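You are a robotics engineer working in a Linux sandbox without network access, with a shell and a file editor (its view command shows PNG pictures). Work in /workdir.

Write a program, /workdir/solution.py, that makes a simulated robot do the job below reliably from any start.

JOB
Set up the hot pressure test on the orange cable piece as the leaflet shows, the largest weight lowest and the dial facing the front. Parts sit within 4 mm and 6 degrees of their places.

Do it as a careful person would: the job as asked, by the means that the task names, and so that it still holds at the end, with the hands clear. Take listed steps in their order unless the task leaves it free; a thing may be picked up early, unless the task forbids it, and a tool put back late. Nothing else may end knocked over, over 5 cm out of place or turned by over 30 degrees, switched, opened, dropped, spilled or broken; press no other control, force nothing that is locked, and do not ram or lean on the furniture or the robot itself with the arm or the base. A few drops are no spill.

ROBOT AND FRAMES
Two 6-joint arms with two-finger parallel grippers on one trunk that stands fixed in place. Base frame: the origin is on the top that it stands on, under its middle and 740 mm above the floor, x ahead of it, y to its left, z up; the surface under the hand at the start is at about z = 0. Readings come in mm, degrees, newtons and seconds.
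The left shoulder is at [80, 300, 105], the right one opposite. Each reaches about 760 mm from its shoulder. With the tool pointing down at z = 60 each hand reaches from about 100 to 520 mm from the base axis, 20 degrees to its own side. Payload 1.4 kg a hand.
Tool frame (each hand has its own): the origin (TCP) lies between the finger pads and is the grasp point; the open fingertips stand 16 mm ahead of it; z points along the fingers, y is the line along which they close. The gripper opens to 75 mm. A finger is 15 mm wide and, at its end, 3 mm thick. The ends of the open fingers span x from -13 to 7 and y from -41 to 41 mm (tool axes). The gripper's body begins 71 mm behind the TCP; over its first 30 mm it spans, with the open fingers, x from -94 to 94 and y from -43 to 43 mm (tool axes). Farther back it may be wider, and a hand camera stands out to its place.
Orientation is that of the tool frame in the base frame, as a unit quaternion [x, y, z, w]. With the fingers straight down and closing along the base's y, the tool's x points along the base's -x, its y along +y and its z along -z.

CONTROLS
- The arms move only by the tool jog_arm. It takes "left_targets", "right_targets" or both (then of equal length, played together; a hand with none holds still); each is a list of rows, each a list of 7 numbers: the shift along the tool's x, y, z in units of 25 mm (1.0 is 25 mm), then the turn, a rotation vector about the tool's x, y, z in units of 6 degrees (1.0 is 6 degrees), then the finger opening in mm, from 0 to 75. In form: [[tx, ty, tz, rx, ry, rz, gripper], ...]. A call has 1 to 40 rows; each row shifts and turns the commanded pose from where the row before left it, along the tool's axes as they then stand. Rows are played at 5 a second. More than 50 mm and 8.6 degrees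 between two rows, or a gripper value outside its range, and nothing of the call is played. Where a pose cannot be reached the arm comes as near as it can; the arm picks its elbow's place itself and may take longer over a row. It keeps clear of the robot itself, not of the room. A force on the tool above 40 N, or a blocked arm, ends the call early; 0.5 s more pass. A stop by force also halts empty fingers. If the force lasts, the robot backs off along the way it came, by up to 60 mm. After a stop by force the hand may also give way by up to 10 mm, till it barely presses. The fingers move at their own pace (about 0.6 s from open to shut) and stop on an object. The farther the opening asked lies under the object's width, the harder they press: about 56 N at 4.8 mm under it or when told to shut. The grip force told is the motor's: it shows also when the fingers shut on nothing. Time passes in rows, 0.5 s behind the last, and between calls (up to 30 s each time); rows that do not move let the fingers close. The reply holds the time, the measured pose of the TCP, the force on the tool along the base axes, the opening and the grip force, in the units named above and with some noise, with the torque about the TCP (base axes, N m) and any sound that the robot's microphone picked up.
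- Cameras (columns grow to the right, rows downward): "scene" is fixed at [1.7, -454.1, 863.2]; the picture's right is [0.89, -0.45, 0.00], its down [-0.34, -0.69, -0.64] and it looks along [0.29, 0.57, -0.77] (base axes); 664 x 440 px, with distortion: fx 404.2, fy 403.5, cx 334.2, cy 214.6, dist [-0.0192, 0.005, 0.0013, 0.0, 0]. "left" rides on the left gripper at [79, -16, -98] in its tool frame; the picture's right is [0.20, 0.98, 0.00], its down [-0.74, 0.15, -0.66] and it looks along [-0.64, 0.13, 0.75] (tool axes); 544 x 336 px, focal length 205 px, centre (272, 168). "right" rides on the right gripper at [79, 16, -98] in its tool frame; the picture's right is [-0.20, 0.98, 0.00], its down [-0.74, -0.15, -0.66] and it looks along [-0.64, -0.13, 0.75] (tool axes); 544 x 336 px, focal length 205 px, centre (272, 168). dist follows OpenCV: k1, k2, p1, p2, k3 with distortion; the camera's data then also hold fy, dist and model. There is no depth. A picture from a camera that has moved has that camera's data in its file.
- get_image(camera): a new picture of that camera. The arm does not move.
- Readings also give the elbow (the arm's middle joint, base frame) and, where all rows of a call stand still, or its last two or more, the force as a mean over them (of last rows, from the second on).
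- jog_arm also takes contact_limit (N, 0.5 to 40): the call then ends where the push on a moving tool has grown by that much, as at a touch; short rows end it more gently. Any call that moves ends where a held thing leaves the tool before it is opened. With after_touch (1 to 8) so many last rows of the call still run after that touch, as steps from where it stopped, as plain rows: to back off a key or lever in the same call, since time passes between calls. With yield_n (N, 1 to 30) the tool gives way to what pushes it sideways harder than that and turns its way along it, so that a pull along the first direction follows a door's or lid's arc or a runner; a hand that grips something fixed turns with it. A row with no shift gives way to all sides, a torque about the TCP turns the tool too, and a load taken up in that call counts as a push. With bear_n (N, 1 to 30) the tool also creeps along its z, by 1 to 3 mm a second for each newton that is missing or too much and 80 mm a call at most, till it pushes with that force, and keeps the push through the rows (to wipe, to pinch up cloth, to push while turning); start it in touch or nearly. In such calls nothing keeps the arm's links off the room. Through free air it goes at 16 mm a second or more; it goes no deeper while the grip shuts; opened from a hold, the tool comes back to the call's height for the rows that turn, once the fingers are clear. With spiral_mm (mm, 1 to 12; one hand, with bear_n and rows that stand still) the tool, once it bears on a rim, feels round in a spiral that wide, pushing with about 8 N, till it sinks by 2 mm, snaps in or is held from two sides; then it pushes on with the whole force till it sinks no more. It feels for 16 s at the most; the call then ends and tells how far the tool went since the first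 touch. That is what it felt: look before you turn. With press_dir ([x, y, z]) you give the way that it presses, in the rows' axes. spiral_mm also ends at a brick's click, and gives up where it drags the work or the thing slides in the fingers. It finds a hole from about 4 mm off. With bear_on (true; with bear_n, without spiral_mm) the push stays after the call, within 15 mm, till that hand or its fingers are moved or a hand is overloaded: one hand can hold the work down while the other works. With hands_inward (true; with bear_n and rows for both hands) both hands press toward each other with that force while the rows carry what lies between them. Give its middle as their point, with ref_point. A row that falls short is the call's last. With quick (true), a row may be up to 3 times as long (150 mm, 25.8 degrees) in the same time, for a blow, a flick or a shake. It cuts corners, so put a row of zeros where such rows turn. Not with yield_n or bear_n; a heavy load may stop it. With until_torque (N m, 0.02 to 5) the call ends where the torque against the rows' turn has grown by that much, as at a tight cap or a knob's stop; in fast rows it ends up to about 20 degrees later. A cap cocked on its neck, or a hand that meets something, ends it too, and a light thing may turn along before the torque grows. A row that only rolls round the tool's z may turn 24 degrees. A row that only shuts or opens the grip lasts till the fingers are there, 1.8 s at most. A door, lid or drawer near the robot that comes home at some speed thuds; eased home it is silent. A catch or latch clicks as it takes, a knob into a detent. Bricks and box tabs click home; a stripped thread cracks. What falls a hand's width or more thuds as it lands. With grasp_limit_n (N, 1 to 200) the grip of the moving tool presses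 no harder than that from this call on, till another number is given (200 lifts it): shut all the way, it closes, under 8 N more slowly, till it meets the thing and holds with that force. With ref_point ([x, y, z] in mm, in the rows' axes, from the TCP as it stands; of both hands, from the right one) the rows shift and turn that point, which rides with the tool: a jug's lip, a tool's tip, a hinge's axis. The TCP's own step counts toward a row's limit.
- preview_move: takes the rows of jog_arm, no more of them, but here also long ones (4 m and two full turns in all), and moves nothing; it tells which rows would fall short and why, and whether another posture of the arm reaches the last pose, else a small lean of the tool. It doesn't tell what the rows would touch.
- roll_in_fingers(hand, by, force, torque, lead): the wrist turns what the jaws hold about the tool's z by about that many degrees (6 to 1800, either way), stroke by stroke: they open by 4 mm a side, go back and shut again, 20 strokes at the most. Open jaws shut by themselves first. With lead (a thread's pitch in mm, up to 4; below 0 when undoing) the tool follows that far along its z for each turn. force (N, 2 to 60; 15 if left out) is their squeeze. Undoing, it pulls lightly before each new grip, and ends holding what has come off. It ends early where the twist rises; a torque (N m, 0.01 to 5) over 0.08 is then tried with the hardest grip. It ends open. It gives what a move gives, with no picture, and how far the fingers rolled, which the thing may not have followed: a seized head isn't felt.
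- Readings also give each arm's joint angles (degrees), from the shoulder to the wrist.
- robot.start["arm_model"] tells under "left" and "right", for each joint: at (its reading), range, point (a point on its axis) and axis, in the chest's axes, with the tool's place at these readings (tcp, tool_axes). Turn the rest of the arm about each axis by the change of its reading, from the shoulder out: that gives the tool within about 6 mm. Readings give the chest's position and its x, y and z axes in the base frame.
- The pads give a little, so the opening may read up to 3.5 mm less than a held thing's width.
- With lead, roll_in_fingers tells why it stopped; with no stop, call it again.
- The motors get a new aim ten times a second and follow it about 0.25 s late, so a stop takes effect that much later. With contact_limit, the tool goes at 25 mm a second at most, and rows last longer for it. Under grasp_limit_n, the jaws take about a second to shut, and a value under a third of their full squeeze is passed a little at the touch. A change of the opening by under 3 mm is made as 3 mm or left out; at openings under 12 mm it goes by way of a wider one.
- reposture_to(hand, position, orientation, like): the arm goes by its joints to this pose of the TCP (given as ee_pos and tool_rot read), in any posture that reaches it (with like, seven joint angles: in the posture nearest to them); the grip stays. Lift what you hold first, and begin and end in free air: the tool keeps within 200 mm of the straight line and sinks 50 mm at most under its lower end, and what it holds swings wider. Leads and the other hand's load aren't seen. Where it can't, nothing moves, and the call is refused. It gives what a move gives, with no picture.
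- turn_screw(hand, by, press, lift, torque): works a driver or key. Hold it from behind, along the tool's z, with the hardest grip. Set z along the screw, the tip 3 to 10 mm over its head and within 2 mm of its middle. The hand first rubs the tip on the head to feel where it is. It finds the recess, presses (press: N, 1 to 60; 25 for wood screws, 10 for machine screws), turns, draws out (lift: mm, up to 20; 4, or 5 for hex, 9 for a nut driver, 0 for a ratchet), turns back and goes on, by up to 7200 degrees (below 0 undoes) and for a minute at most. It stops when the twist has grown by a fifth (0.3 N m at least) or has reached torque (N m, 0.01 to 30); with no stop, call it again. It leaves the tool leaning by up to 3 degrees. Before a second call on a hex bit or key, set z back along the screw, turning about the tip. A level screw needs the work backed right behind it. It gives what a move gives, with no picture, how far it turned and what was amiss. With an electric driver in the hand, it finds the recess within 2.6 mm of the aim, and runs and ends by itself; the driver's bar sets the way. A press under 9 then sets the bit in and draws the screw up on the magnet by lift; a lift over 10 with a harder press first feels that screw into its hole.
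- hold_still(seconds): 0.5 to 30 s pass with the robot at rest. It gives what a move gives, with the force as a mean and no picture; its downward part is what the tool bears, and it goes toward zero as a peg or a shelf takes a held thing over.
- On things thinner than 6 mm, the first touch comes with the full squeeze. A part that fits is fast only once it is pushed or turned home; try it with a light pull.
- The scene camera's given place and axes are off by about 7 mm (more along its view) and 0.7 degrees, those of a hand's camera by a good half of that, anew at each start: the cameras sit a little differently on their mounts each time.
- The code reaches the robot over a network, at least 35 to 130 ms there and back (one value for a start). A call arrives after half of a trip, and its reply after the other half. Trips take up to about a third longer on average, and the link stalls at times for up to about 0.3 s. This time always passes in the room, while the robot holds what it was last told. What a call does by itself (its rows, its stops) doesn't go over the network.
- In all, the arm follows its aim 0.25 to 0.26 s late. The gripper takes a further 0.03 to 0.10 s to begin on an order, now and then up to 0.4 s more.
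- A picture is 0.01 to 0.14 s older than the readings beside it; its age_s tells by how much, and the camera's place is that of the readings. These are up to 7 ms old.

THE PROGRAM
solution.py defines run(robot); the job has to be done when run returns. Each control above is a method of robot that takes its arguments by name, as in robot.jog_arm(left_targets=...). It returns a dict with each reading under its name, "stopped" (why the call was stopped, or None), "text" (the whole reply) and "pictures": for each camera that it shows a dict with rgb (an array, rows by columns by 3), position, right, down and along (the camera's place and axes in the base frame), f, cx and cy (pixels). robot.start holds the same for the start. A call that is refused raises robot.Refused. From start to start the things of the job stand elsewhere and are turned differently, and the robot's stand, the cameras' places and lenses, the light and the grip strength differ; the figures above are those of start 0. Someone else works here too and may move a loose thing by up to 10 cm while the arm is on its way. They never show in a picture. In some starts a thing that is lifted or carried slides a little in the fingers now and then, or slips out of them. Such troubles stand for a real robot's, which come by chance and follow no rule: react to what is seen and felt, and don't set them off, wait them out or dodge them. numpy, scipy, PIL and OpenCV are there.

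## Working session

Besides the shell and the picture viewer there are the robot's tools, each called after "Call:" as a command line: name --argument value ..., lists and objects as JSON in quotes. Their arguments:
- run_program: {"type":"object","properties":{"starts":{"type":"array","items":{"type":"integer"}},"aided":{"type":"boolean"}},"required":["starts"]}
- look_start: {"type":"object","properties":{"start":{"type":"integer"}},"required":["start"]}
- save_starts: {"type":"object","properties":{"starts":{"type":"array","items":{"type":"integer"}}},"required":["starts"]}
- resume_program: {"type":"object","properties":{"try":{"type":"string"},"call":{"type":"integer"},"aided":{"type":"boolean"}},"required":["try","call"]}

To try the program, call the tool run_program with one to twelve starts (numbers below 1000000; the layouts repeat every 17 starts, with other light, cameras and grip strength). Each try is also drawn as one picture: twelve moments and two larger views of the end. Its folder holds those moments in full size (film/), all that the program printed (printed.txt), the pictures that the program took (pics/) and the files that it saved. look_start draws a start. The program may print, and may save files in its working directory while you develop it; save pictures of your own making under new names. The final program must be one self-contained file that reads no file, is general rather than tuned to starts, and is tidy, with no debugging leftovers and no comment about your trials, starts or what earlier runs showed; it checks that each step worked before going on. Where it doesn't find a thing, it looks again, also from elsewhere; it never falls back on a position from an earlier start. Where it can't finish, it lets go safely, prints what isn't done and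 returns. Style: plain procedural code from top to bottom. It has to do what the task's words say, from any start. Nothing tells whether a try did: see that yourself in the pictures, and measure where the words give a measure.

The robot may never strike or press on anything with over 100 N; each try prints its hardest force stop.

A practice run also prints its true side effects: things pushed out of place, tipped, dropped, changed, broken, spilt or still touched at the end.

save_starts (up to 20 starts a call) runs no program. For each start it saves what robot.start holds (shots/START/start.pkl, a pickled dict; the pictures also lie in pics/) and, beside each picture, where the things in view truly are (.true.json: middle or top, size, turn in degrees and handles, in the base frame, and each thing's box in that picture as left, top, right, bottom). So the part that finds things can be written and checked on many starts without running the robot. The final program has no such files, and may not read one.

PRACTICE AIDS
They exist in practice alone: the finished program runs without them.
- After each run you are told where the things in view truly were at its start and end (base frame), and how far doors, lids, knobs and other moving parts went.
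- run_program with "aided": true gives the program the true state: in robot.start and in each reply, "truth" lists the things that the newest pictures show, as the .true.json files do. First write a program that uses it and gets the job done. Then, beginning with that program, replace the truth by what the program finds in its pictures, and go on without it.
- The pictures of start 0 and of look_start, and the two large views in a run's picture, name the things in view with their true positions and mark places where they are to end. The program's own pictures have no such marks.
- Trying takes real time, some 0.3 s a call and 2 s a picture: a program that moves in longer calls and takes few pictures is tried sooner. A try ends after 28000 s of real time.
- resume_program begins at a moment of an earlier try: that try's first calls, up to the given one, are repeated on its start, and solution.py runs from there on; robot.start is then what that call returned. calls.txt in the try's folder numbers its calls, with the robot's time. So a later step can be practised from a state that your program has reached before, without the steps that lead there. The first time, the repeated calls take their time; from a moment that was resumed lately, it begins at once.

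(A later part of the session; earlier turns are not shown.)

```bash
cd /workdir; sed -n 381,726p src/b_see.py
```

```text
    shown = in_picture(picture, project(hand, ends)).all(1)
    shown &= (cast(scenery(hand, []), ends.reshape(-1, 3))[0] > 1).reshape(-1, 2).all(1)
    return [option for k, option in enumerate(options) if k == 0 or shown[k]]


def strays(picture, name, result):
    """Other ways in which a thing may lie, as changes in its own axes, each with a handicap."""
    on, pose, changes = THINGS[name]['on'], pose_of(name), []
    if result['count'] <= 25 or (name in WEIGHTS and on in ARMS):
        return []
    if name in RODS:
        return rod_strays(picture, name) if result['score'] < 0.75 or on not in FIXTURES else []
    if result['score'] > 0.75:
        pass
    elif name == 'gauge' and on == 'base':
        changes += [*turn('z', np.arange(-75, 91, 15))]
    elif on:
        rises = [0, 9, -9, -18] if on == picture['hand'] else [0] if on in ARMS else [0, 6, 12]
        changes += [*frame(np.outer(rises, pose[2, :3]))]
    elif name == 'gauge':
        changes += [*shift(z=21) @ turn('y', np.arange(0, 360, 24)) @ shift(z=-21)]
    else:
        changes += [*shift(np.array([0] if name in WEIGHTS else [0, -36, -18, 18, 36]))]
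    if name == 'yoke' and on is None and pose[2, 2] < 0.5:
        changes += [shift(z=37) @ turn('x', 180)]
    if on == picture['hand'] and result['score'] < 0.6:
        in_hand, angles = inverse(pose_of(on)) @ pose, np.array([-24, -16, -8, 8, 16, 24])
        changes += [*inverse(in_hand) @ turn('y', 2 * angles) @ in_hand, *turn('z', angles)]
    return [(change, 0) for change in changes]


def check_slide(picture, name):
    """A slide hardly shows on a held rod's flanks, so find its spigot between the fingers."""
    hand, shade = picture['hand'], np.log(picture['soft'].mean(2) + 8)
    slides, pose = np.arange(-12, 58), inverse(camera_of(hand)) @ pose_of(name)
    x, y, _ = inverse(pose)[:3, 3]
    poses = pose @ turn('z', np.degrees(np.arctan2(y, x))) @ shift(0, np.linspace(-1.5, 1.5, 5)[:, None], 1 - slides)

    def contrast(start, end, across):
        sides = [np.float32(project(hand, carry(poses, np.linspace(start, end, 6) + side * np.array(across))))
                 for side in (-1, 1)]
        one, two = (cv2.remap(shade, *at.reshape(-1, 6, 2).transpose(2, 0, 1), cv2.INTER_LINEAR) for at in sides)
        return np.tanh(np.abs((one - two).mean(1)).reshape(5, -1) / 0.4 + 0.07)

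    tip = contrast([0, -2, 153], [0, 2, 153], [0, 0, 1])
    flanks = [contrast([0, y, 140], [0, y, 150], [0, 0.8, 0]) for y in (-4, 4)]
    collar = np.maximum(*[contrast([4, -4, z], [4, 4, z], [0, 0, 0.8]) for z in (135.7, 137.2)])
    shoulder = np.maximum(*[contrast([0, y - 0.5, 137], [0, y + 0.5, 137], [0, 0, 1.2]) for y in (-5, 5)])
    scores = np.prod([tip, *flanks, collar, shoulder], 0).max(0) ** 0.2
    picture['slide'] = slides[scores.argmax()], scores.max(), scores[np.abs(slides) < 4].max()  # dev
    if pose_of(name)[2, 2] > 0.7 and scores.max() > max(0.68, 1.25 * scores[np.abs(slides) < 4].max()):
        trace('      slid', *map(float, picture['slide']))  # dev
        displace(name, shift(z=-slides[scores.argmax()]))


def track(picture, name, strict=False):
    """Fit a known thing where it is expected and learn from it. True, False, or None if it can't be told.

    Unless strict, a fair fit will do, and the thing may also have strayed a little."""
    hand = picture['hand']
    start, slopes = expected_view(hand, name)
    far = np.linalg.norm(start[:3, 3])
    # Seen from low down, the base's edge can't be told from its shadow.
    if far > 620 or (name == 'base' and camera_of(hand)[2, 3] < 0.4 * far):
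        return None
    scene = scenery(hand, [other for other in present() if other != name])
    prior = slopes @ COVARIANCE @ slopes.T + trust_floor(name, start)
    vague = np.trace(prior[:3, :3]) > (far / 25) ** 2
    good = 0.76 if strict else 0.65 if vague else 0.46 if name in ('gauge', *RODS) else 0.56
    result = fit(picture, SHAPES[name], start, prior, scene)
    own = slopes[:, SLOT[name]]
    wide = prior + own * stray_spread(name) ** 2 @ own.T
    better = max(good + 0.08, result['score'] + (0.03 if name in RODS else 0.12))
    bar = max(1.1 * result['evidence'], 3) + (4 if name in RODS or result['score'] < good else 9)
    change = None
    for option, handicap in [] if strict else strays(picture, name, result):
        second = fit(picture, SHAPES[name], start @ option, wide, scene)
        if second['score'] > better and second['misfit'] < 20 and second['evidence'] - handicap > bar:
            first = result['evidence'] if change is None else first  # dev
            result, change, bar = second, option, second['evidence'] - handicap
    if change is not None:
        trace('      strayed', name, change[:3, 3], result['evidence'], first, result['score'])  # dev
        displace(name, change)
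        start, slopes = expected_view(hand, name)
    picture['fits'][name] = result
    if result['count'] < (45 if vague else 15):
        return None
    if result['score'] < good or result['misfit'] > 40:
        return False if result['count'] > 25 and result['score'] < good - 0.15 else None
    absorb(slopes, result['information'], result['pull'], trust_floor(name, start))
    return True


def track_all(picture):
    """Track the things that fit clearly, and then the others. If all are off, it is the arm that is off."""
    hand, seen = picture['hand'], picture['seen']
    landmarks = [name for name in present() if name not in RODS and THINGS[name]['on'] not in ARMS]
    for doubt in (1, 0):
        for name in landmarks:
            seen[name] = track(picture, name, True)
        scores = [result['score'] for result in picture['fits'].values() if result['count'] > 25]
        if not doubt or any(seen.values()) or len(scores) < 2 or np.mean(scores) > 0.45:
            break
        trace('      arm doubted', hand, np.round(scores, 2))  # dev
        loosen(hand, np.r_[0.3 * ARM_SPREAD[:18], [4, 4, 4, 2, 2, 2], [0] * 6])
    for name in [name for name in NAMES if name in THINGS] * 2:
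        seen[name] = seen.get(name) or track(picture, name)


def guesses(picture, name, colour, pixels, taken):
    """The likeliest poses on the top of a thing that shows as this patch of colour."""
    hand, random = picture['hand'], np.random.default_rng(0)
    back = inverse(camera_of(hand))
    points, colours = FILLING[name]
    marked = points if colour == STEEL else points[colours == colour]
    found = []
    for lie, *terms in lies_of(name):
        poses = turn('z', random.uniform(0, 360, 1500)) @ lie
        anchors = carry(poses, random.choice(marked, 1500)[:, None])[:, 0]
        poses = frame(on_level(hand, random.choice(pixels, 1500), anchors[:, 2])[0] - anchors) @ poses
        for spread in (1, 0.4, 0):
            at = project(hand, carry(back @ poses, points))
            known = in_picture(picture, at, 0)
            index = np.rint(np.where(known[..., None], at, 0)).astype(int)
            known &= ~taken[index[..., 1], index[..., 0]]
            agree = np.maximum(suits(picture, np.where(colours == MIRROR, STEEL, colours), at), suits(picture, colour, at))
            scores = np.where(known, agree, 0.6).mean(1)
            poses = poses[np.argsort(-scores)[:40]]
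            if spread:
                poses = moved(np.repeat(poses, 12, 0), random.normal(size=(480, 6)) * [5, 5, 0, 0, 0, 8] * spread)
        middles = carry(poses, points).mean(1)
        apart = np.abs(step_between(poses[0], poses)[:, 5]) + np.linalg.norm(middles - middles[0], axis=1) > 25
        if scores.max() > 0.55:
            found += [(pose, *terms) for pose in [poses[0], *poses[apart][:int(name not in WEIGHTS)]]]
    return found


def try_poses(picture, name, poses):
    """Fits of a thing from these first poses, with their merit. What is partly hidden counts for less."""
    hand = picture['hand']
    scene, axes = scenery(hand, present()), np.kron(np.eye(2), camera_of(hand)[:3, :3].T)
    unmistakable = name in ('bridge', 'base', 'holder') or (name == 'rest' and 'holder' in present())
    results = []
    for pose, spread, handicap in poses:
        start, slopes = linearised(lambda state: inverse(camera_of(hand, state)) @ pose)
        prior = slopes @ COVARIANCE @ slopes.T + axes @ np.diag(np.square(spread)) @ axes.T
        load = [(SHAPES[n], start @ inverse(pose_of(name)) @ pose_of(n), 1) for n in borne_by(name)]
        result = fit(picture, SHAPES[name], start, prior, scene + load, 9)
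        seen = carry(result['pose'], FILLING[name][0])
        shown = np.mean(in_picture(picture, project(hand, seen)) & (cast(scene, seen)[0] > 1))
        shortfall = max(0, (0.6 if unmistakable else 0.88) - shown)
        merit = result['score'] - 3 / (result['count'] + 5) - 2 * shortfall - handicap
        results.append(dict(result, name=name, first=pose, spread=spread, merit=merit))
    return results


def convincing(picture, result):
    """Whether a fit may be taken for the thing. The holder is told from the yoke's rest by its rods."""
    name = result['name']
    needed = 0.78 if name in ('rest', *RODS) else 0.73 if name in WEIGHTS else 0.62
    if result['merit'] < needed - ROOM['leniency'] or result['misfit'] > 20:
        return False
    if name == 'holder' and name not in THINGS:
        return bool(rods_in(picture, result['pose'], RODS))
    if name in MARKS[STEEL] + MARKS[BRASS]:
        alike = picture['maps'][[PALE] if name in MARKS[STEEL] else [BRASS, WOOD]].max(0) * ~covered(picture, present())
        mask = silhouette(picture, SHAPES[name], result['pose'])
        ring = widened(mask, 4) & ~mask
        if alike[ring].sum() >= 0.3 * ring.sum():
            return False
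    if ROOM['dropped'] and name not in FIXTURES:
        cells = cells_of(carry(camera_of(picture['hand']) @ result['pose'], FILLING[name][0]))
        return np.median(ROOM['space'][cells]) > -10
    return True


def adopt(picture, result):
    """Enter a newly found thing, at the place of its fit."""
    name, first, hand = result['name'], result['first'], picture['hand']
    if name in THINGS and name in ('base', 'holder') and (pose_of(name)[:3, 0] @ first[:3, 0]) < 0:
        first, result['pose'] = first @ turn('z', 180), result['pose'] @ turn('z', 180)
    if name == 'holder' and 'rest' in THINGS and np.linalg.norm((pose_of('rest') - first)[:3, 3]) < 70:
        forget('rest')
    put(name, None, first, result['spread'])
    ROOM['leads'][np.linalg.norm(GRID - first[:3, 3], axis=2) < 150] = 0
    start, slopes = expected_view(hand, name)
    absorb(slopes, result['information'], result['information'] @ step_between(start, result['pose']),
           trust_floor(name, start))
    picture['fits'][name] = result
    picture['seen'][name] = True


def search(picture):
    """Look for the things that are not accounted for among the unexplained patches of colour."""
    hand, green = picture['hand'], picture['maps'][TABLE] > 0.5
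    for colour, marked in MARKS.items():
        names = [name for name in marked if name in missing() and (name not in RODS or ROOM['dropped'])]
        if not names:
            continue
        bare = {'rest'} if colour == WOOD and 'holder' not in THINGS else set()
        if ROOM['dropped'] and colour in (STEEL, RED, ORANGE):
            bare = {'holder', 'rest'}
        known, taken = covered(picture, present()), covered(picture, set(present()) - bare)
        ground = green | (known & ~taken)
        if colour == STEEL:
            taken |= backdrop(picture, known) & ~known
        patches = cv2.morphologyEx(np.uint8((picture['maps'][colour] > 0.5) & ~taken), cv2.MORPH_OPEN, np.ones((3, 3)))
        _, labels, stats, centres = cv2.connectedComponentsWithStats(patches)
        for k in np.argsort(-stats[1:, 4])[:14] + 1:
            patch = (labels == k) & ~taken
            spot, way = on_level(hand, centres[k], 10)
            area = patch.sum() * (way / ARMS[hand]['lens'][0]) ** 2
            ring = widened(patch, 6) & ~patch & ~taken
            if (way > 560 or patch.sum() < 25 or not 120 < area < (60000 if colour in (BLUE, WOOD) else 12000)
                    or np.hypot(spot[0] - 60, abs(spot[1]) - 300) > 720 or ground[ring].sum() < 0.15 * ring.sum()):
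                continue
            pixels = np.argwhere(patch)[:, ::-1].astype(float)
            results = [result for name in names if name in missing()
                       for result in try_poses(picture, name, guesses(picture, name, colour, pixels, taken))]
            results.sort(key=lambda result: -result['merit'] - (result['name'] == 'holder'))
            picture['tried'] += results[:1]  # dev
            best = next((result for result in results if convincing(picture, result)), None)
            if best:
                adopt(picture, best)
                taken |= covered(picture, [best['name']])
            elif any(result['score'] > 0.6 for result in results):
                ROOM['leads'][np.linalg.norm(GRID - spot, axis=2) < 70] = 1


def rods_in(picture, holder, names):
    """The seats of these rods in the holder at this pose in the camera, if they show in its holes."""
    scene = scenery(picture['hand'], set(present()) - {'holder', 'rest'}) + [(SHAPES['holder'], holder, -0.3)]
    options = []
    for way in (1, -1):
        seats = {name: shift(way * HOLES[name], 0, 6) for name in names}
        results = [fit(picture, ROD, holder @ seat, np.diag([5.] * 3 + [2.] * 3), scene, 6) for seat in seats.values()]
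        options.append((min(result['score'] * (result['count'] > 25) for result in results), seats))
    (worse, _), (better, seats) = sorted(options, key=lambda option: option[0])
    return seats if better > 0.5 and better > worse + 0.15 else {}


def search_holder(picture):
    """Look for missing rods in the holder's holes, unless they would stand in line with a known one."""
    names = [name for name in RODS if name in missing()]
    if names and picture['seen'].get('holder'):
        holder, taken = expected_view(picture['hand'], 'holder')[0], covered(picture, set(RODS) - set(names))
        for name, seat in rods_in(picture, holder, names).items():
            mask = silhouette(picture, ROD, holder @ seat)
            if len(names) == 2 or taken[mask].sum() < 0.4 * mask.sum():
                put(name, 'holder', seat, [1, 1, 0.5, 1.2, 1.2, 1])
                picture['seen'][name] = track(picture, name)


def read_label(picture):
    """Add up the evidence on which side of the base its yellow label is."""
    hand = picture['hand']
    scene = scenery(hand, present())
    for way in (1, -1):
        seen = carry(inverse(camera_of(hand)) @ pose_of('base'), LABEL * [way, way, 1])
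        pixels = project(hand, seen)
        clear = in_picture(picture, pixels) & (cast(scene, seen)[0] > 1)
        ROOM['front'] += way * np.sum(clear * (suits(picture, BRASS, pixels) - suits(picture, BLUE, pixels)))


def read_dial(picture):
    """The dial has ten numerals and the back is plain: turn the gauge round if it was taken the wrong way."""
    hand = picture['hand']
    pose = inverse(camera_of(hand)) @ pose_of('gauge') @ shift(z=21)
    eye, angles = inverse(pose)[:3, 3], np.radians(np.arange(0, 360, 6))
    rings = np.arange(14, 19)[:, None, None] * np.c_[np.cos(angles), 0 * angles, np.sin(angles)]
    seen = carry(pose, rings.reshape(-1, 3) + [0, 10 * np.sign(eye[1]), 0])
    pixels = project(hand, seen)
    clear = in_picture(picture, pixels) & (cast(scenery(hand, set(present()) - {'gauge'}), seen)[0] > 1)
    clear = clear.reshape(5, -1).all(0)
    shade = np.log(cv2.remap(picture['soft'][..., 1], *np.float32(pixels).T.reshape(2, 5, -1), cv2.INTER_LINEAR) + 1)
    ripple = np.clip(shade - (np.roll(shade, 3, 1) + np.roll(shade, -3, 1)) / 2, -0.2, 0.2)
    numerals = np.abs(ripple * clear @ np.exp(10j * angles)).max() / max(clear.sum(), 1)
    across = 34 * ARMS[hand]['lens'][0] * abs(eye[1]) / (eye @ eye)
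    if clear.mean() > 0.6 and ((numerals > 0.04 and across > 8) if eye[1] > 0 else (numerals < 0.02 and across > 15)):
        trace('      gauge flipped', numerals, across)  # dev
        displace('gauge', turn('z', 180))
        track(picture, 'gauge')


def map_room(picture):
    """Where the top has not shown green, a wall or the leaflet may stand: note how far each spot is from that."""
    hand = picture['hand']
    seen = carry(inverse(camera_of(hand)), GRID)
    pixels = project(hand, seen)
    far = np.linalg.norm(seen, axis=2)
    valid = (seen[..., 2] > 30) & (far < 8 * camera_of(hand)[2, 3]) & (far < 900) & in_picture(picture, pixels)
    index = np.rint(pixels[valid]).astype(int)
    plainly = ramp(far, 600, 450) * np.where(in_picture(picture, pixels, 30), 1, 0.4)
    ROOM['unseen'] *= 1 - 0.35 * valid * plainly
    valid[valid] = ~covered(picture, list(THINGS))[index[:, 1], index[:, 0]]
    ROOM['unseen'] *= 1 - 0.7 * valid * plainly
    ROOM['looks'] += valid
    ROOM['green'] += valid & (suits(picture, TABLE, pixels) > 0.9)
    free = (ROOM['green'] > 0.25 * ROOM['looks']) | (HOME & (ROOM['looks'] == 0)) | (FOOT_DISTANCE < 120)
    for name in THINGS:
        if THINGS[name]['on'] is None:
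            local = carry(inverse(pose_of(name)), GRID + [0, 0, 8])
            free |= np.min([distance(solid, local) for solid in SHAPES[name]], 0) < 25
    blocked = cv2.morphologyEx(np.uint8(~free), cv2.MORPH_CLOSE, np.ones((3, 3)))
    blocked = cv2.morphologyEx(blocked, cv2.MORPH_OPEN, np.ones((9, 9)))
    ROOM['space'] = 10 * (distance_transform_edt(1 - blocked) - distance_transform_edt(blocked))


def count_misses(seen):
    """Note which things are lost. What was missed several times has to be seen several times to count as found."""
    for name, thing in THINGS.items():
        if seen[name]:
            thing['misses'] = min(thing['misses'] // 2, 2) if thing['lost'] else 0
            thing['lost'] = thing['misses'] > 0
        elif seen[name] is False:
            thing['misses'] += 1
            if thing['on'] not in ('base', *ARMS):
                thing['lost'] = not any(seen[other] for other in borne_by(name))
            elif thing['on'] == 'base' and name in (*RODS, 'bridge') and thing['misses'] > 5:
                thing['lost'] = ROOM['dropped'] = True


def interpret(hand, rgb):
    """Learn all that a picture of this hand tells. Gives, for each thing in view, whether it was where expected."""
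    picture = dict(develop(hand, rgb), seen={}, fits={})
    picture['tried'] = []  # dev
    arm = ARMS[hand]
    if arm['gap'] > 70 and arm.get('calibrations', 0) < 5:
        arm['calibrations'] = arm.get('calibrations', 0) + 1
        calibrate_seat(picture)
    loosen(hand, np.r_[0.01 * ARM_SPREAD[:18], 0.3 * ARM_SPREAD[WANDER], [0] * 6])
    for name in set(RODS) & set(borne_by(hand)):
        check_slide(picture, name)
    track_all(picture)
    seen = picture['seen']
    count_misses(seen)
    search(picture)
    search_holder(picture)
    for name in seen:
        THINGS[name]['sightings'] += bool(seen[name])
    if seen.get('base'):
        read_label(picture)
    if seen.get('gauge'):
        read_dial(picture)
    map_room(picture)
    return picture
```

```bash
cd /workdir; cat src/c_move.py
```

```text
# ---------------------------------------------------------------- keeping clear

OTHER = {'left': 'right', 'right': 'left'}
SKIN = {name: np.vstack([outline(shape, np.array(eye), 12)[0] for eye in ([900, 0, 900], [0, 900, 900])])
        for name, shape in SHAPES.items()}
TUCKED = np.array([0, -22, 90, 84, 0, 0.])
MIDDLE = np.array([200, 0, 0])
# The rest has two pegs, at either end.
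BULK = dict(SHAPES, rest=SHAPES['rest'] + [post(x, 12, 34, 9, WOOD) for x in (-90, -20, 20, 90)])
# The room round its feet and its pole that the robot will not enter.
KEEP_OFF = [[post(-20, 0, 900, 36, ROBOT), post(-20, 0, 105, 52, ROBOT)]] + [
    [cylinder([60, y, 0], [60, y, 135], 62, ROBOT), cylinder([60, y, 0], [60, y, 180], 50, ROBOT),
     box((24, 96), (y - 108, y + 108), (0, 58), ROBOT)] for y in (-300, 300)]


def hand_balls(hand, gap):
    """Balls (x, y, z, radius) that make up a hand, in its tool frame."""
    balls = []
    for z in (16.5, 11, 5, *range(-3, -68, -9)):
        far, near, thick = (np.interp(-z, -FINGER[:, 0], FINGER[:, k]) for k in (1, 2, 3))
        balls += [[x, side * (gap / 2 + y), z, 0] for x in np.linspace(far, near, int((near - far) / 12) + 2)
                  for side in (-1, 1) for y in (0, np.interp(x, [far, near], [min(thick, 14), thick]))]
    wide = max(gap / 2 + 12, 36)
    balls += [[x, y, -82, 19] for x in np.linspace(-80, -6, 6) for y in np.linspace(-wide, wide, 6)]
    balls += [[-44, 0, z, 37] for z in (-115, -140, -165)]
    lens = camera_seat(hand)[:3] @ [0, 0, -12, 1]
    return np.array(balls + [[*p, 10] for p in np.linspace([-12, 0, -112], lens, 9)] + [[*lens, 22]])


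def spine(hand, q):
    """Points along an arm from its elbow to its fingers, for each set of joint angles. The last five are the hand's."""
    frames = [arm_foot(hand) @ f for f in links(q)]
    at = [f[..., None, :3, 3] for f in frames[1:]]
    share = np.arange(4)[:, None] / 4
    between = [a + share * (b - a) for a, b in zip(at, at[1:])]
    return np.concatenate([wrist_motor(frames)[..., None, :], *between, at[-1]], -2)


def clearance(hand, q, gap, ignore=(), floor=0):
    """How far an arm and its load stay from all else, for each set of joint angles. Fingertips may go lower."""
    balls = hand_balls(hand, gap)
    tips = np.flatnonzero(balls[:, 2] > 10)
    for name in set(borne_by(hand)) - set(ignore):
        points = carry(inverse(pose_of(hand)) @ pose_of(name), SKIN[name])
        balls = np.vstack([balls, np.c_[points, np.zeros(len(points))]])
    points = np.concatenate([carry(true_tool(hand, q), balls[:, :3]), spine(hand, q)[:, :-5]], 1)
    points[:, tips, 2] += 6
    # The leaflet leans back, so there is more room higher up.
    inward = unit((MIDDLE - points) * [1, 1, 0]) * np.minimum(points[..., 2:] / 2.2, 45)
    space = np.maximum(ROOM['space'][cells_of(points)], ROOM['space'][cells_of(points + inward)])
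    gaps = np.minimum(points[..., 2] - floor, space + 10)
    obstacles = [(BULK[name], pose_of(name)) for name in THINGS
                 if name not in ignore and THINGS[name]['on'] != hand]
    obstacles += [(shape, np.eye(4)) for shape in KEEP_OFF]
    if OTHER[hand] not in ignore:
        obstacles += [(arm_shape(OTHER[hand]), np.eye(4)), (hand_shape(75), pose_of(OTHER[hand]))]
    low, high = points.min(1), points.max(1)
    for shape, pose in obstacles:
        ends = carry(pose, corners(shape))
        start, end = ends.min(0) - 65, ends.max(0) + 65
        rows = np.flatnonzero(((high > start) & (low < end)).all(1))
        row, column = np.nonzero(((points[rows] > start) & (points[rows] < end)).all(2))
        near = rows[row], column
        local = carry(inverse(pose), points[near])
        gaps[near] = np.min([gaps[near]] + [distance(solid, local) for solid in shape], 0)
    return (gaps - np.r_[balls[:, 3], np.full(9, 42)]).min(1)


def arm_gap(hand, q):
    """How far an arm stays from the other one, for each set of joint angles."""
    other = spine(OTHER[hand], ARMS[OTHER[hand]]['q'])
    return np.linalg.norm(spine(hand, q)[:, :, None] - other, axis=3).min((1, 2)) - 100


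def joint_line(hand, start, end, pace):
    """Joint angles from start (left out) to end, so that the hand goes by pace mm at most."""
    travel = np.linalg.norm(np.diff(spine(hand, np.linspace(start, end, 5)), axis=0), axis=2).sum(0).max()
    count = int(max(travel, 3 * np.abs(end - start)[3:].sum()) / pace) + 1
    return np.linspace(start, end, count + 1)[1:]


def raised(hand, q):
    """This posture, and some with the hand higher up and nearer to the arm's foot."""
    inward = -turn('z', q[0])[:3, 0]
    steps = np.array([up * np.array([0, 0, 1]) + back * inward for up in (45, 100, 170) for back in (0, 70, 150)])
    options = np.clip(joint_angles(frame(steps) @ links(q)[-1]), LOWEST + 3, HIGHEST - 3)
    return [q, *options[np.isfinite(options).all(1)]]


def route(hand, goal, floor=0):
    """Joint angles at the corners of the clearest short way to the goal, or None."""
    start, gap = ARMS[hand]['q'], ARMS[hand]['gap']
    here, there = clearance(hand, np.array([start, goal]), gap, floor=floor)
    least = min(here - 1, there - 1, 8)
    if there < -3 or arm_gap(hand, goal[None])[0] < 20:
        return None

    def cost(a, b):
        room = clearance(hand, joint_line(hand, a, b, 14), gap, floor=floor)
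        return np.sum(1 + (40 / np.maximum(room, 2)) ** 3 + 2000 * (room < 0)) if room.min() > least else np.inf

    firsts = [(q, cost(start, q) if k else 0) for k, q in enumerate(raised(hand, start))]
    lasts = [(q, cost(q, goal) if k else 0) for k, q in enumerate(raised(hand, goal))]
    options = [(there + back, len(joint_line(hand, a, b, 14)), a, b) for a, there in firsts for b, back in lasts]
    best, way = np.inf, None
    for ends, length, a, b in sorted(options, key=lambda option: option[0] + option[1]):
        if ends + 1.5 * length < best:
            total = ends + cost(a, b)
            if total < best:
                best, way = total, [a, b, goal]
    return way


# ---------------------------------------------------------------- moving

# For friction each joint trails its command: by LEAD times the way it has gone, and by PLAY at most.
LEAD = np.array([.6, 1.5, .9, .6, .7, .8])
PLAY = np.array([.2, .5, .45, .42, .4, .2])
ROW_UNITS = np.array([25, 25, 25, 6, 6, 6])


def jog(robot, hand, commands):
    """Send commanded poses as rows. False if the robot stopped on the way or a row fell short."""
    arm = ARMS[hand]
    for first in range(0, len(commands), 40):
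        chain = np.array([arm['command'], *commands[first:first + 40]])
        steps = step_between(np.eye(4), inverse(chain[:-1]) @ chain[1:]) / ROW_UNITS
        reply = robot.jog_arm(**{hand + '_targets': np.c_[steps, np.full(len(steps), arm['opening'])].tolist()})
        take_readings(reply)
        arm['command'] = chain[-1]
        if reply['stopped'] or 'out of reach' in reply['text']:
            print(f'The {hand} arm stopped:', reply['stopped'] or 'out of reach')
            arm.update(command=arm['reading'], doubt=1)
            return False
        if 'leant on' in reply['text']:
            print(f'The {hand} arm has brushed against something.')
            return False
    return True


def follow(robot, hand, path, free=True):
    """Go through these joint angles, leading each joint by its play. In free air, learn from where it ends."""
    arm = ARMS[hand]
    lead, aims = np.zeros(6), []
    for before, q in zip([arm['q'], *path], path):
        lead = np.clip(lead + LEAD * (q - before), -PLAY, PLAY)
        aims.append(q + lead)
    commands = [arm['command']]
    for pose in arm_foot(hand) @ links(np.array(aims))[-1]:
        commands += list(straight(commands[-1], pose, 45, 8))
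    if not jog(robot, hand, commands[1:] + commands[-1:]):
        return False
    if free:
        off = np.linalg.norm(step_between(arm_foot(hand) @ links(path[-1])[-1], arm['reading'])[:3])
        if off > 6 and np.linalg.norm(arm['force']) > 10:
            print(f'The {hand} arm has met something.')
            return False
        if arm['force'][2] > 5:
            return True
        doubt = arm.get('doubt', 0.3)
        error = np.clip(arm['q'] - path[-1], -2, 2)
        arm.update(command=arm_foot(hand) @ links(aims[-1] + doubt * error)[-1], doubt=max(0.3, 0.6 * doubt))
    return True


def grip(robot, hand, opening):
    opening = float(np.clip(opening, 0, 75))
    if opening == 0 or opening != ARMS[hand]['opening']:
        ARMS[hand]['opening'] = opening
        jog(robot, hand, [ARMS[hand]['command']] * 4)


def slide(robot, hand, tool, pace=8, free=True):
    """Move the tool on a straight line, as far as the joints allow."""
    path = angles_for(hand, straight(pose_of(hand), tool, pace, pace / 3))
    able = np.append(joint_room(path) > -2.5, False).argmin()
    return able > 0 and follow(robot, hand, np.clip(path[:able], LOWEST, HIGHEST), free) and able == len(path)


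def settle(robot, hand, tool, tolerance, point=(0, 0, 0)):
    """Correct until this point of the tool is within tolerance of its aim. Gives the miss; height counts for less."""
    def miss():
        return np.linalg.norm((carry(tool, [point]) - carry(pose_of(hand), [point])) * [1, 1, 0.5])

    for attempt in range(9):
        if miss() < tolerance + 0.25 * max(attempt - 3, 0) or (attempt and ARMS[hand]['force'][2] > 5):
            break
        if not slide(robot, hand, tool):
            return np.inf
    return miss()


def travel(robot, hand, goal, floor=0):
    """Take an arm to these joint angles by a clear way."""
    way = route(hand, goal, floor)
    if way is None:
        return False
    path = np.vstack([joint_line(hand, a, b, 22) for a, b in zip([ARMS[hand]['q'], *way], way)])
    return follow(robot, hand, path)


def make_room(robot, hand, postures, floor=0):
    """Fold the other arm away if it stands near these postures of this one."""
    other = OTHER[hand]
    needed = spine(hand, postures).reshape(-1, 3)
    options = np.vstack([ARMS[other]['q'], TUCKED + np.outer(np.arange(-100, 101, 20), [1, 0, 0, 0, 0, 0])])
    apart = np.linalg.norm(spine(other, options)[:, :, None] - needed, axis=3).min((1, 2))
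    if apart[0] > 240:
        return
    merit = np.minimum(apart, 380) - 0.3 * np.abs(options[:, 0])
    merit -= 6 * np.maximum(60 - clearance(other, options, ARMS[other]['gap'], [hand], floor), 0)
    for k in np.argsort(-merit)[:4]:
        if k == 0 or travel(robot, other, options[k], floor):
            return


def go(robot, hand, goal, floor=0):
    if not joint_room(goal) > -1:
        return False
    make_room(robot, hand, np.linspace(ARMS[hand]['q'], goal, 6), floor)
    return travel(robot, hand, goal, floor)


def rise(robot, hand):
    """Lift a hand straight up from its first pose, leaning it no more than its wrist needs."""
    start, swing = ARMS[hand]['reading'], ARMS[hand]['q'][0]
    leans = turn('z', swing) @ turn('y', -np.arange(45)) @ turn('z', -swing)
    path = []
    for up in np.arange(8, 232 - start[2, 3], 8):
        options = joint_angles(inverse(arm_foot(hand)) @ frame(start[:3, 3] + [0, 0, up], (leans @ start)[:, :3, :3]))
        path.append(options[np.argmax(joint_room(options) > 1.5)])
    follow(robot, hand, path)


# ---------------------------------------------------------------- looking

def look(robot, hand):
    """Take a picture with this hand and learn from it."""
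    picture = robot.get_image(camera=hand)['pictures'][hand]
    note_tool(hand, camera_reading(picture) @ inverse(ARMS[hand]['seat']))
    return interpret(hand, picture['rgb'])


def viewpoints(hand, random, count=1200):
    """Joint angles of random postures that hold the camera over the top."""
    swing, out, up, lean, aside, roll = random.uniform([-125, 120, 140, -5, -45, -100], [125, 470, 340, 65, 45, 100],
                                                       (count, 6)).T
    tools = turn('z', swing) @ shift(out, 0, up) @ turn('y', -lean) @ turn('x', aside) @ DOWN @ turn('z', roll)
    q = joint_angles(tools)
    return q[joint_room(q) > 3]


def view_gains(hand, q, interest):
    """How much of the interesting ground the camera would show, beside its own fingers."""
    cells = interest[::4, ::4] > 0.01
    seen = carry(inverse(true_tool(hand, q) @ camera_seat(hand)), GRID[::4, ::4][cells])
    across, along = np.moveaxis(seen[..., :2] / np.maximum(seen[..., 2:], 1), -1, 0)
    shown = ramp(np.abs(across), 1.25, 0.85) * ramp(along, -0.78, -0.52) * (along < -0.05) * (seen[..., 2] > 50)
    return (shown * ramp(np.linalg.norm(seen, axis=2), 560, 400)) @ interest[::4, ::4][cells]


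def explore(robot, wanted, interest, views):
    """Look from one new place after another, over the ground of most interest, until the wanted things are known."""
    random = np.random.default_rng(int(ROOM['looks'].sum()))
    for _ in range(views):
        if set(wanted) <= set(present()):
            break
        floor = 0 if set(NAMES) <= set(THINGS) else 80 if set(RODS) <= set(THINGS) else 165
        ground = interest * ROOM['unseen'] * (1 + 30 * ROOM['leads']) * ramp(ROOM['space'], -250, 0)
        options = []
        for hand in SIDE:
            q = viewpoints(hand, random)
            gains = view_gains(hand, q, ground / ground.max()) / (1 + np.abs(q - ARMS[hand]['q']).sum(1) / 500)
            gains *= clearance(hand, q, ARMS[hand]['gap'], [OTHER[hand]], floor) > 45
            options += [(gains[k], hand, q[k]) for k in np.argsort(-gains)[:3] if gains[k] > 0]
        for _, hand, q in sorted(options, key=lambda option: -option[0]):
            if go(robot, hand, q, floor):
                look(robot, hand)
                break
    return set(wanted) <= set(present())


def watch(robot, hand, spot, liking):
    """Bring this hand's camera to a clear view of a spot. liking rates the directions of sight."""
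    other = OTHER[hand]
    q = viewpoints(hand, np.random.default_rng(int(ROOM['looks'].sum())), 12000)
    cameras = true_tool(hand, q) @ camera_seat(hand)
    seen = carry(inverse(cameras), spot + np.array([[0, 0, 0], [0, 0, 30], [0, 0, -15]]))
    across, along = (seen[:, 0, :2] / np.maximum(seen[:, 0, 2:], 1)).T
    gains = (np.abs(across) < 0.8) * (along > -0.55) * (along < -0.15) * liking(unit(spot - cameras[:, :3, 3]))
    gains /= np.maximum(np.linalg.norm(seen[:, 0], axis=1), 220) ** 2
    best = np.argsort(-gains)[:min(np.count_nonzero(gains), 150)]
    for k in best[clearance(hand, q[best], ARMS[hand]['gap']) > 50] if len(best) else ():
        back = inverse(cameras[k])
        robot_parts = [(hand_shape(ARMS[other]['gap']), back @ pose_of(other), 5), (FRAMEWORK + arm_shape(other), back, 8)]
        if (cast(robot_parts, seen[k])[0] > 1).all() and travel(robot, hand, q[k]):
            trace('watch', seen[k, 0], unit(spot - cameras[k, :3, 3]))  # dev
            return True
    return False


def second_view(robot, hand, spot):
    """Have the other hand see this spot from above and from the side of this hand's view."""
    first = unit((spot - camera_of(hand)[:3, 3]) * [1, 1, 0])
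    return watch(robot, OTHER[hand], spot,
                 lambda sight: ramp(-sight[:, 2], 0.15, 0.4) * (1.1 - (sight @ first) ** 2) * (1 - sight[:, 2] ** 4))


def inspect(robot, name, hand):
    """Nothing guides the cable lengthwise, nor the gauge's turn in its bush: look at that twice from above."""
    loosen(name, [0, 3, 0, 0, 0, 0] if name == 'cable' else [0, 0, 0, 0, 0, 10])
    middle, sightings = pose_of(name) @ shift(z=21 * (name == 'gauge')), 0

    def liking(sight):
        along, facing = (sight @ middle[:3, :2]).T
        telling = ramp(np.abs(along), 0.7, 0.1) if name == 'cable' else ramp(facing, -0.7, 0.3)
        return telling * ramp(-sight[:, 2], 0.2, 0.8) * ramp(sight @ last, 1, 0.85)

    for eye in (hand, OTHER[hand]) * 2:
        last = unit(middle[:3, 3] - camera_of(eye)[:3, 3])
        if sightings < 2 and watch(robot, eye, middle[:3, 3], liking):
            sightings += bool(look(robot, eye)['seen'][name])
    THINGS[name]['lost'] |= not sightings
```

```bash
cd /workdir; sed -n 1,330p src/d_job.py
```

```text
# ---------------------------------------------------------------- grasps and seats

def grasps(point, azimuths, leans, width, best_lean, room=None, extra=0):
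    """Tool poses that pinch a thing at this point. room is how far below it the fingertips may go."""
    table = []
    for azimuth in azimuths:
        for lean in leans:
            cos, sin = np.cos(np.radians(lean)), np.sin(np.radians(lean))
            depths, aside = (0, 5, 9, 12.5), 0
            if room is not None:
                aside = np.clip(lean / 8, -3, 3)
                depths = [max(16.5 + ((6.5 - abs(aside)) * abs(sin) - room) / cos, 0)]
            for depth in depths:
                pose = shift(*point) @ turn('z', azimuth) @ turn('y', -lean) @ DOWN @ shift(-aside, 0, -depth)
                table.append((pose, width, extra + ((lean - best_lean) / 25) ** 2 + 0.3 * depth * (room is None)))
    return table


def from_the_side(height):
    """Grasps of a level bar at this height by its upper and lower faces, for when it has fallen over."""
    return [(shift(x, 0, height) @ turn('x', 90) @ pose, width, cost) for x in (-30, 30)
            for pose, width, cost in grasps((0, 0, 0), [0, 180], range(-30, 31, 15), 12, 0, 9, 24)]


ROUND, HALVES = turn('z', np.arange(0, 360, 15)), turn('z', np.array([0, 180]))
THICKNESS = dict(zip(WEIGHTS, (12, 9.5, 8)))
GRASPS = {
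    'cable': [grasp for x in (-39, 39) for grasp in grasps((x, 0, 0), [0], range(-30, 61, 15), 22, 15)],
    'yoke': grasps((0, 0, 60), range(0, 180, 15), range(-105, 106, 15), 10, 20) + from_the_side(18),
    'bridge': grasps((0, 0, 6), [0], range(-45, 46, 9), 24, 10, 5)
    + grasps((0, 0, 17), range(0, 180, 15), range(-36, 37, 9), 17, 10, 4, 4) + from_the_side(6),
    'gauge': grasps((0, 0, 21), [-90, 90], range(-130, 131, 10), 53, 50)
    + grasps((0, 0, 21), [0, 180], (-90, -70, -50, *range(0, 101, 10)), 20, 50)
    + [(shift(z=21) @ turn('y', skew) @ pose, width, cost) for skew in (-55, -30, 30, 55)
       for pose, width, cost in grasps((0, 0, 0), [-90, 90], (65, 90, 115), 53, 90, extra=12)],
}
GRASPS.update({name: grasps((0, 0, 100), [0], range(-110, 111, 10), 12, 20)
               + grasps((0, 0, 75), [0], range(40, 111, 10), 12, 20) for name in RODS})
GRASPS.update({name: grasps((0, 0, THICKNESS[name] / 2), [0], range(-30, 41, 5), width, 5, THICKNESS[name] / 2 - 1)
               + grasps((0, 0, THICKNESS[name] / 2), [0], (-85, 60, 85, 110), width, 60, extra=24)[::2]
               for name, width in zip(WEIGHTS, (52, 42, 32))})
# The turns that leave a thing as it was.
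SAME = {name: ROUND for name in RODS + WEIGHTS}
SAME.update(yoke=HALVES, bridge=HALVES, gauge=ROUND[:1],
            cable=(HALVES[:, None] @ turn('x', np.arange(0, 360, 15))).reshape(-1, 4, 4))
# In the leaflet's order: the height of each part's seat, and how far above it the part first meets its guides.
SEATS = {'outer rod': (14.5, 27), 'inner rod': (14.5, 27), 'cable': (45.6, 9), 'yoke': (56.5, 106.5),
         'large weight': (80, 51), 'medium weight': (92, 39), 'small weight': (101.7, 29.5),
         'bridge': (149, 18), 'gauge': (185, 40)}
GUIDES = dict(zip(SEATS, ['base'] * 3 + [RODS[0]] + ['yoke'] * 3 + [RODS[0], 'bridge']))
SOCKETS = {}


def seat_of(name):
    """Where a part belongs. The dial faces the side of the base that has the label."""
    yaw = 90 if name == 'cable' else 180 if name == 'gauge' and ROOM['front'] < 0 else 0
    return pose_of('base') @ shift(SOCKETS.get(name, 0), 0, SEATS[name][0]) @ turn('z', yaw)


def foot_of(name, pose):
    """The point of a part at this pose that goes into its guides first."""
    return pose[:3] @ [0, 0, -54 * (name == 'gauge'), 1]


def mouth_of(name):
    """Where a part has to be as it first meets what guides it."""
    pose = seat_of(name) @ shift(z=SEATS[name][1])
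    if name in ('yoke', 'bridge'):
        tops = np.array([pose_of(rod)[:3] @ [0, 0, 153, 1] for rod in RODS])
        x, y, _ = (tops[1] - tops[0]) @ pose[:3, :3]
        pose = frame(tops.mean(0), pose[:3, :3]) @ turn('z', np.degrees(np.arctan(y / x)))
        return pose @ shift(z=-4.5 if name == 'yoke' else -0.5)
    if name in WEIGHTS:
        return frame(pose_of('yoke')[:3] @ [0, 0, 74.5, 1], pose[:3, :3])
    if name == 'gauge':
        return frame(pose_of('bridge')[:3] @ [0, 0, 22, 1], pose[:3, :3]) @ shift(z=54)
    return pose


def most_like(name, pose, model):
    """Of the poses in which a thing is just as in this one, the one that is turned most like the model."""
    spins = SAME[name]
    if len(spins) > 2:
        spins = (HALVES[:, None] @ turn('x' if name == 'cable' else 'z', np.arange(360))).reshape(-1, 4, 4)
    return (pose @ spins)[np.linalg.norm(step_between(model, pose @ spins)[:, 3:], axis=1).argmin()]


def seated(name, lengthwise=1.6, askew=3):
    """Whether a part was seen in its place. Where guides hold it, they leave less play than the camera's error."""
    if name not in present() or THINGS[name]['on'] != 'base':
        return False
    off = step_between(most_like(name, seat_of(name), pose_of(name)), pose_of(name))
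    trace('seated?', name, off)  # dev
    return (np.hypot(*off[:2]) < (lengthwise if name == 'cable' else 4.5) and off[2] < 4.5
            and np.hypot(*off[3:5]) < 6 and abs(off[5]) < askew)


# ---------------------------------------------------------------- planning

# Postures in which something went wrong, to be shunned from then on.
SETBACKS = {hand: np.zeros((0, 6)) for hand in SIDE}
# The points of a hand that are the first to meet the top.
OUTPOSTS = np.array([[x, y, z] for x, z in ((0, 16), (-94, -66), (95, -98)) for y in (-16, 16)], float)


def note_setback(hand, tool):
    SETBACKS[hand] = np.vstack([SETBACKS[hand], np.nan_to_num(angles_for(hand, tool))])


def rate(hand, name, tools, gap, lift):
    """Merit of taking or leaving a thing with the tool at these poses; below 0 it can't be done."""
    shape = tools.shape[:-2]
    tools, gap = tools.reshape(-1, 4, 4), np.broadcast_to(gap, shape).ravel()
    merit = np.full(len(tools), -99.)
    rows = np.flatnonzero((tools[:, 2, 2] < 0.2) & (carry(tools, OUTPOSTS)[..., 2].min(1) > -5))
    rows = rows[joint_room(angles_for(hand, tools[rows])) > 1]
    if not len(rows):
        return merit.reshape(shape)
    q = angles_for(hand, np.stack([tools[rows] @ shift(z=-back) for back in (0, 20, 45)]
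                                  + [shift(z=lift * share) @ tools[rows] for share in (0.5, 1)], 1))
    room = joint_room(q).min(1) + 6 * (THINGS[name]['on'] == hand)
    for width in np.unique(gap):
        able = np.flatnonzero((gap[rows] == width) & (room > 1))
        for some in (able[k:k + 400] for k in range(0, len(able), 400)):
            clear = clearance(hand, q[some].reshape(-1, 6), width, [name, OTHER[hand]]).reshape(-1, 5)
            clear = (clear - [0, 1, 2, 2, 2]).min(1)
            strain = np.maximum(55 - q[some, :, 2].min(1), 0) / 8 + np.abs(q[some, 0, 4]) / 30
            ease = 30 - 60 / np.clip(clear, 2.5, 30) - strain - 12 / np.minimum(room[some], 12)
            setbacks = (np.abs(q[some, :1] - SETBACKS[hand]).max(2) < 14).sum(1)
            merit[rows[some]] = np.where(clear > 2.5, np.maximum(ease, 0.1) - 9 * setbacks, clear - 10)
    return merit.reshape(shape)


@cache
def grasp_table(name):
    """The grasps in which the open hand clears the thing. A narrow miss or a poor view of its foot costs extra."""
    table = []
    for grasp, width, cost in GRASPS[name]:
        balls = hand_balls('left', min(width + 20, 75))
        points = carry(grasp @ shift(z=-np.array([0, 20, 45])), balls[:, :3])
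        room = (np.min([distance(solid, points) for solid in SHAPES[name]], 0) - balls[:, 3]).min()
        _, along, depth = foot_of(name, inverse(grasp @ camera_seat('left')))
        if room > (0.5 if name == 'bridge' else 4):
            table.append((grasp, width, cost + 3 * max(4 - room, 0) + 10 * ramp(abs(along) / max(depth, 1), 0.5, 0.8)))
    return table


def lift_of(name, on, pose):
    """How far a thing at this pose has to go straight up to be free of this bearer."""
    if on == 'base':
        return seat_of(name)[2, 3] + SEATS[name][1] + 12 - pose[2, 3]
    return 52 if on == 'holder' else 30


def opening_for(name, width, on):
    return np.minimum(np.add(width, 10 if on == 'base' and name != 'gauge' else 20), 75)


def rate_grasps(hand, name, poses, on, tools, widths, costs):
    """Merit of each of these grasps, for the thing at each of these poses."""
    merit = rate(hand, name, poses[:, None] @ np.array(tools), opening_for(name, widths, on), lift_of(name, on, poses[0]))
    return np.where(merit > 0, 30 + merit - np.array(costs) / 2, -999)


def ways_to_hold(name, pose, on, handicap=0):
    """The ways to hold a thing at this pose, each with its merit, hand, tool pose in the thing and width."""
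    tools, widths, costs = zip(*grasp_table(name))
    ways = []
    for hand in SIDE:
        merit = rate_grasps(hand, name, pose @ SAME[name], on, tools, widths, costs)
        ways += [dict(merit=merit[:, k].max() - handicap, hand=hand, grasp=SAME[name][merit[:, k].argmax()] @ tools[k],
                      width=widths[k], cost=costs[k], pose=pose) for k in np.flatnonzero(merit.max(0) > 0)]
    return ways


def best_ways(name, ways, poses, on):
    """For each pose, the best of these ways to hold a thing that serves there too: merit, index and spin."""
    spins = SAME[name]
    merit = np.full((len(poses) * len(spins), len(ways) + 1), -999.)
    for hand in SIDE:
        own = [k for k, way in enumerate(ways) if way['hand'] == hand]
        if own:
            there, *grasps = ([ways[k][key] for k in own] for key in ('merit', 'grasp', 'width', 'cost'))
            merit[:, own] = there + rate_grasps(hand, name, (poses[:, None] @ spins).reshape(-1, 4, 4), on, *grasps)
    merit = merit.reshape(len(poses), -1)
    spin, index = np.divmod(merit.argmax(1), len(ways) + 1)
    return merit.max(1), index, spins[spin]


def free_poses(name, hands=tuple(SIDE)):
    """Poses in which a thing can be laid down on clear green top, at spots spread over these arms' reach."""
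    room = np.min([ROOM['space'] - 25, FOOT_DISTANCE - 100, np.hypot(GRID[..., 0] + 20, GRID[..., 1]) - 70], 0)
    for other in set(THINGS) - {name}:
        local = carry(inverse(pose_of(other)), GRID + [0, 0, 8])
        room = np.min([room] + [distance(solid, local) for solid in SHAPES[other]], 0)
    ends = corners(SHAPES[name])
    middle = (ends.min(0) + ends.max(0)) / 2
    reach = np.min([np.linalg.norm(GRID - arm_foot(hand)[:3, 3], axis=2) for hand in hands], 0)
    merit = np.minimum(room - np.linalg.norm(ends - middle, axis=1).max(), 57) - 0.075 * np.abs(reach - 300)
    usable = (reach < 430) & (room > 35) & (cv2.blur(np.float32(ROOM['green'] > 0), (9, 9)) > 0.6)
    lies = {'yoke': LIES[name][1:], 'gauge': LIES[name], 'cable': LIES[name][1:]}.get(name, LIES[name][:1])
    poses = [np.zeros((0, 4, 4))]
    while usable.any() and len(poses) < 10 * len(lies):
        spot = GRID[usable][merit[usable].argmax()]
        for lie in lies:
            lie = frame(-(lie[:3] @ [*middle, 1]) * [1, 1, 0]) @ lie
            poses.append(frame(spot) @ ROUND[::24 if name in WEIGHTS else 2] @ lie)
        usable &= np.linalg.norm(GRID - spot, axis=2) > 110
    poses = np.vstack(poses)
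    return poses[room[cells_of(carry(poses, ends))].min(1) > 15]


def assorted(ways):
    """The best few ways of each hand, and some of the others."""
    hands = [sorted((way for way in ways if way['hand'] == hand), key=lambda way: -way['merit']) for hand in SIDE]
    return [way for own in hands for way in own[:3] + own[3::len(own) // 12 + 1]]


def ways_to_finish(name):
    """The ways to hold a part in its seat. If need be, a weight slides the last bit by itself, and the gauge
    goes in askew and is turned from there."""
    ways = ways_to_hold(name, seat_of(name), 'base')
    if name in WEIGHTS:
        ways += ways_to_hold(name, shift(z=9) @ seat_of(name), 'base', 12)
    if name == 'gauge':
        askew = seat_of(name) @ ROUND[2:-1]
        for pose, merit in zip(askew, best_ways(name, assorted(ways), askew, 'base')[0]):
            if merit > 0:
                ways += ways_to_hold(name, pose, 'base', 18 + max(105 - merit, 0))
    return ways


def plan(name):
    """A hand, grasp and width to take a part with, and the pose and bearer to bring it to.

    That is its seat if one grasp serves well at both ends, and else a place on the top to grasp it anew."""
    pose, on, finals, step = pose_of(name), THINGS[name]['on'], ways_to_finish(name), None
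    (best,), (index,), (spin,) = best_ways(name, finals, pose[None], on)
    trace('direct', name, len(finals), best)  # dev
    if best > 0:
        way = finals[index]
        step = way['hand'], spin @ way['grasp'], way['width'], way['pose'], 'base'
    if best < 80 and finals and len(poses := free_poses(name)):
        ways = assorted(ways_to_hold(name, pose, on))
        there, choice, _ = best_ways(name, ways, poses, None)
        onward = best_ways(name, assorted(finals), poses, None)[0]
        halfway = np.random.uniform(20, 25, len(poses)) + 10 * ramp(np.linalg.norm(poses[:, :3, 3] - MIDDLE, axis=1), 500, 0)
        shaky = (name == 'yoke') & (poses[:, 2, 2] > 0.5)
        merit = np.minimum(there, np.maximum(onward, halfway)) * (1 - 0.3 * shaky)
        k = (merit + 0.2 * np.maximum(there, onward)).argmax()
        trace('via', there[k], onward[k], poses[k][:3, 3])  # dev
        if merit[k] > max(best, 0) + 15 or (ways and not step):
            way = ways[choice[k]] if there[k] > 0 else max(ways, key=lambda way: way['merit'])
            step = way['hand'], way['grasp'], way['width'], poses[k], None
    return step


# ---------------------------------------------------------------- handling

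def attach(name, on, pose, spread, pivot):
    """Put a thing on a new bearer. Its spread holds for shifts along and turns about the pivot's axes."""
    put(name, on, pose, np.zeros(6))
    slopes = step_between(pose, pivot @ nudge(0.01 * np.diag(spread)) @ inverse(pivot) @ pose) / 0.01
    COVARIANCE[SLOT[name], SLOT[name]] = slopes.T @ slopes


def backed_off(hand, tool, gap, ignore):
    """The tool drawn back along its z as far as is free, up to 75 mm."""
    poses = tool @ shift(z=-np.arange(20, 76, 5))
    q = angles_for(hand, poses)
    free = joint_room(q) > 1
    free[free] = clearance(hand, q[free], gap, ignore) > 3
    return poses[max(np.append(free, False).argmin() - 1, 0)]


def find(robot, name):
    """See to it that a thing's place is known: look where it was last, then everywhere, and ever more leniently."""
    for leniency in (0, 0.08, 0.16):
        if name in present():
            break
        ROOM.update(unseen=np.ones(HOME.shape), leniency=leniency)
        if name in THINGS:
            near = np.linalg.norm(GRID - pose_of(name)[:3, 3] * [1, 1, 0], axis=2)
            explore(robot, [name], ramp(near, 260, 40) ** 2, 5)
        ROOM['dropped'] |= not explore(robot, [name], WITHIN_REACH, 8)
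    ROOM['leniency'] = 0
    return name in present()


def approach(robot, name, hand, grasp):
    """Bring the open fingers round a thing. False if it is not where it was, or they don't get there."""
    planned = pose_of(name)
    for final in (False, True):
        look(robot, hand)
        pose = most_like(name, pose_of(name), planned)
        trace('pick', name, 'off', step_between(planned, pose), 'to go', step_between(pose_of(hand), pose @ grasp))  # dev
        off = step_between(planned @ grasp, pose @ grasp)
        if not (final or name in present()) or np.linalg.norm(off[:3]) > 12 or np.linalg.norm(off[3:]) > 12:
            return False
        if not (final or slide(robot, hand, pose @ grasp @ shift(z=-20))) or settle(robot, hand, pose @ grasp, 1.3) > 4:
            note_setback(hand, planned @ grasp)
            return False
    return True


def pick(robot, name, hand, grasp, width):
    """Grasp a thing. False if the fingers don't get hold of it."""
    planned, opening = pose_of(name) @ grasp, opening_for(name, width, THINGS[name]['on'])
    above = backed_off(hand, planned, opening, [OTHER[hand]])
    grip(robot, hand, opening)
    if not go(robot, hand, angles_for(hand, above)):
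        note_setback(hand, planned)
        return False
    if approach(robot, name, hand, grasp):
        in_hand = inverse(pose_of(hand)) @ pose_of(name)
        grip(robot, hand, 0)
        trace('gap', ARMS[hand]['gap'], width)  # dev
        if width - 5 < ARMS[hand]['gap'] < width + 2.5:
            attach(name, hand, in_hand, [1.2, 1.5, 1.2, 2, 3, 2], np.eye(4))
            ARMS[hand]['hold'] = ARMS[hand]['gap']
            return True
        grip(robot, hand, min(max(opening, ARMS[hand]['gap'] + 10), 75))
        note_setback(hand, planned)
        THINGS[name]['lost'] = True
    slide(robot, hand, above)
    return False
```

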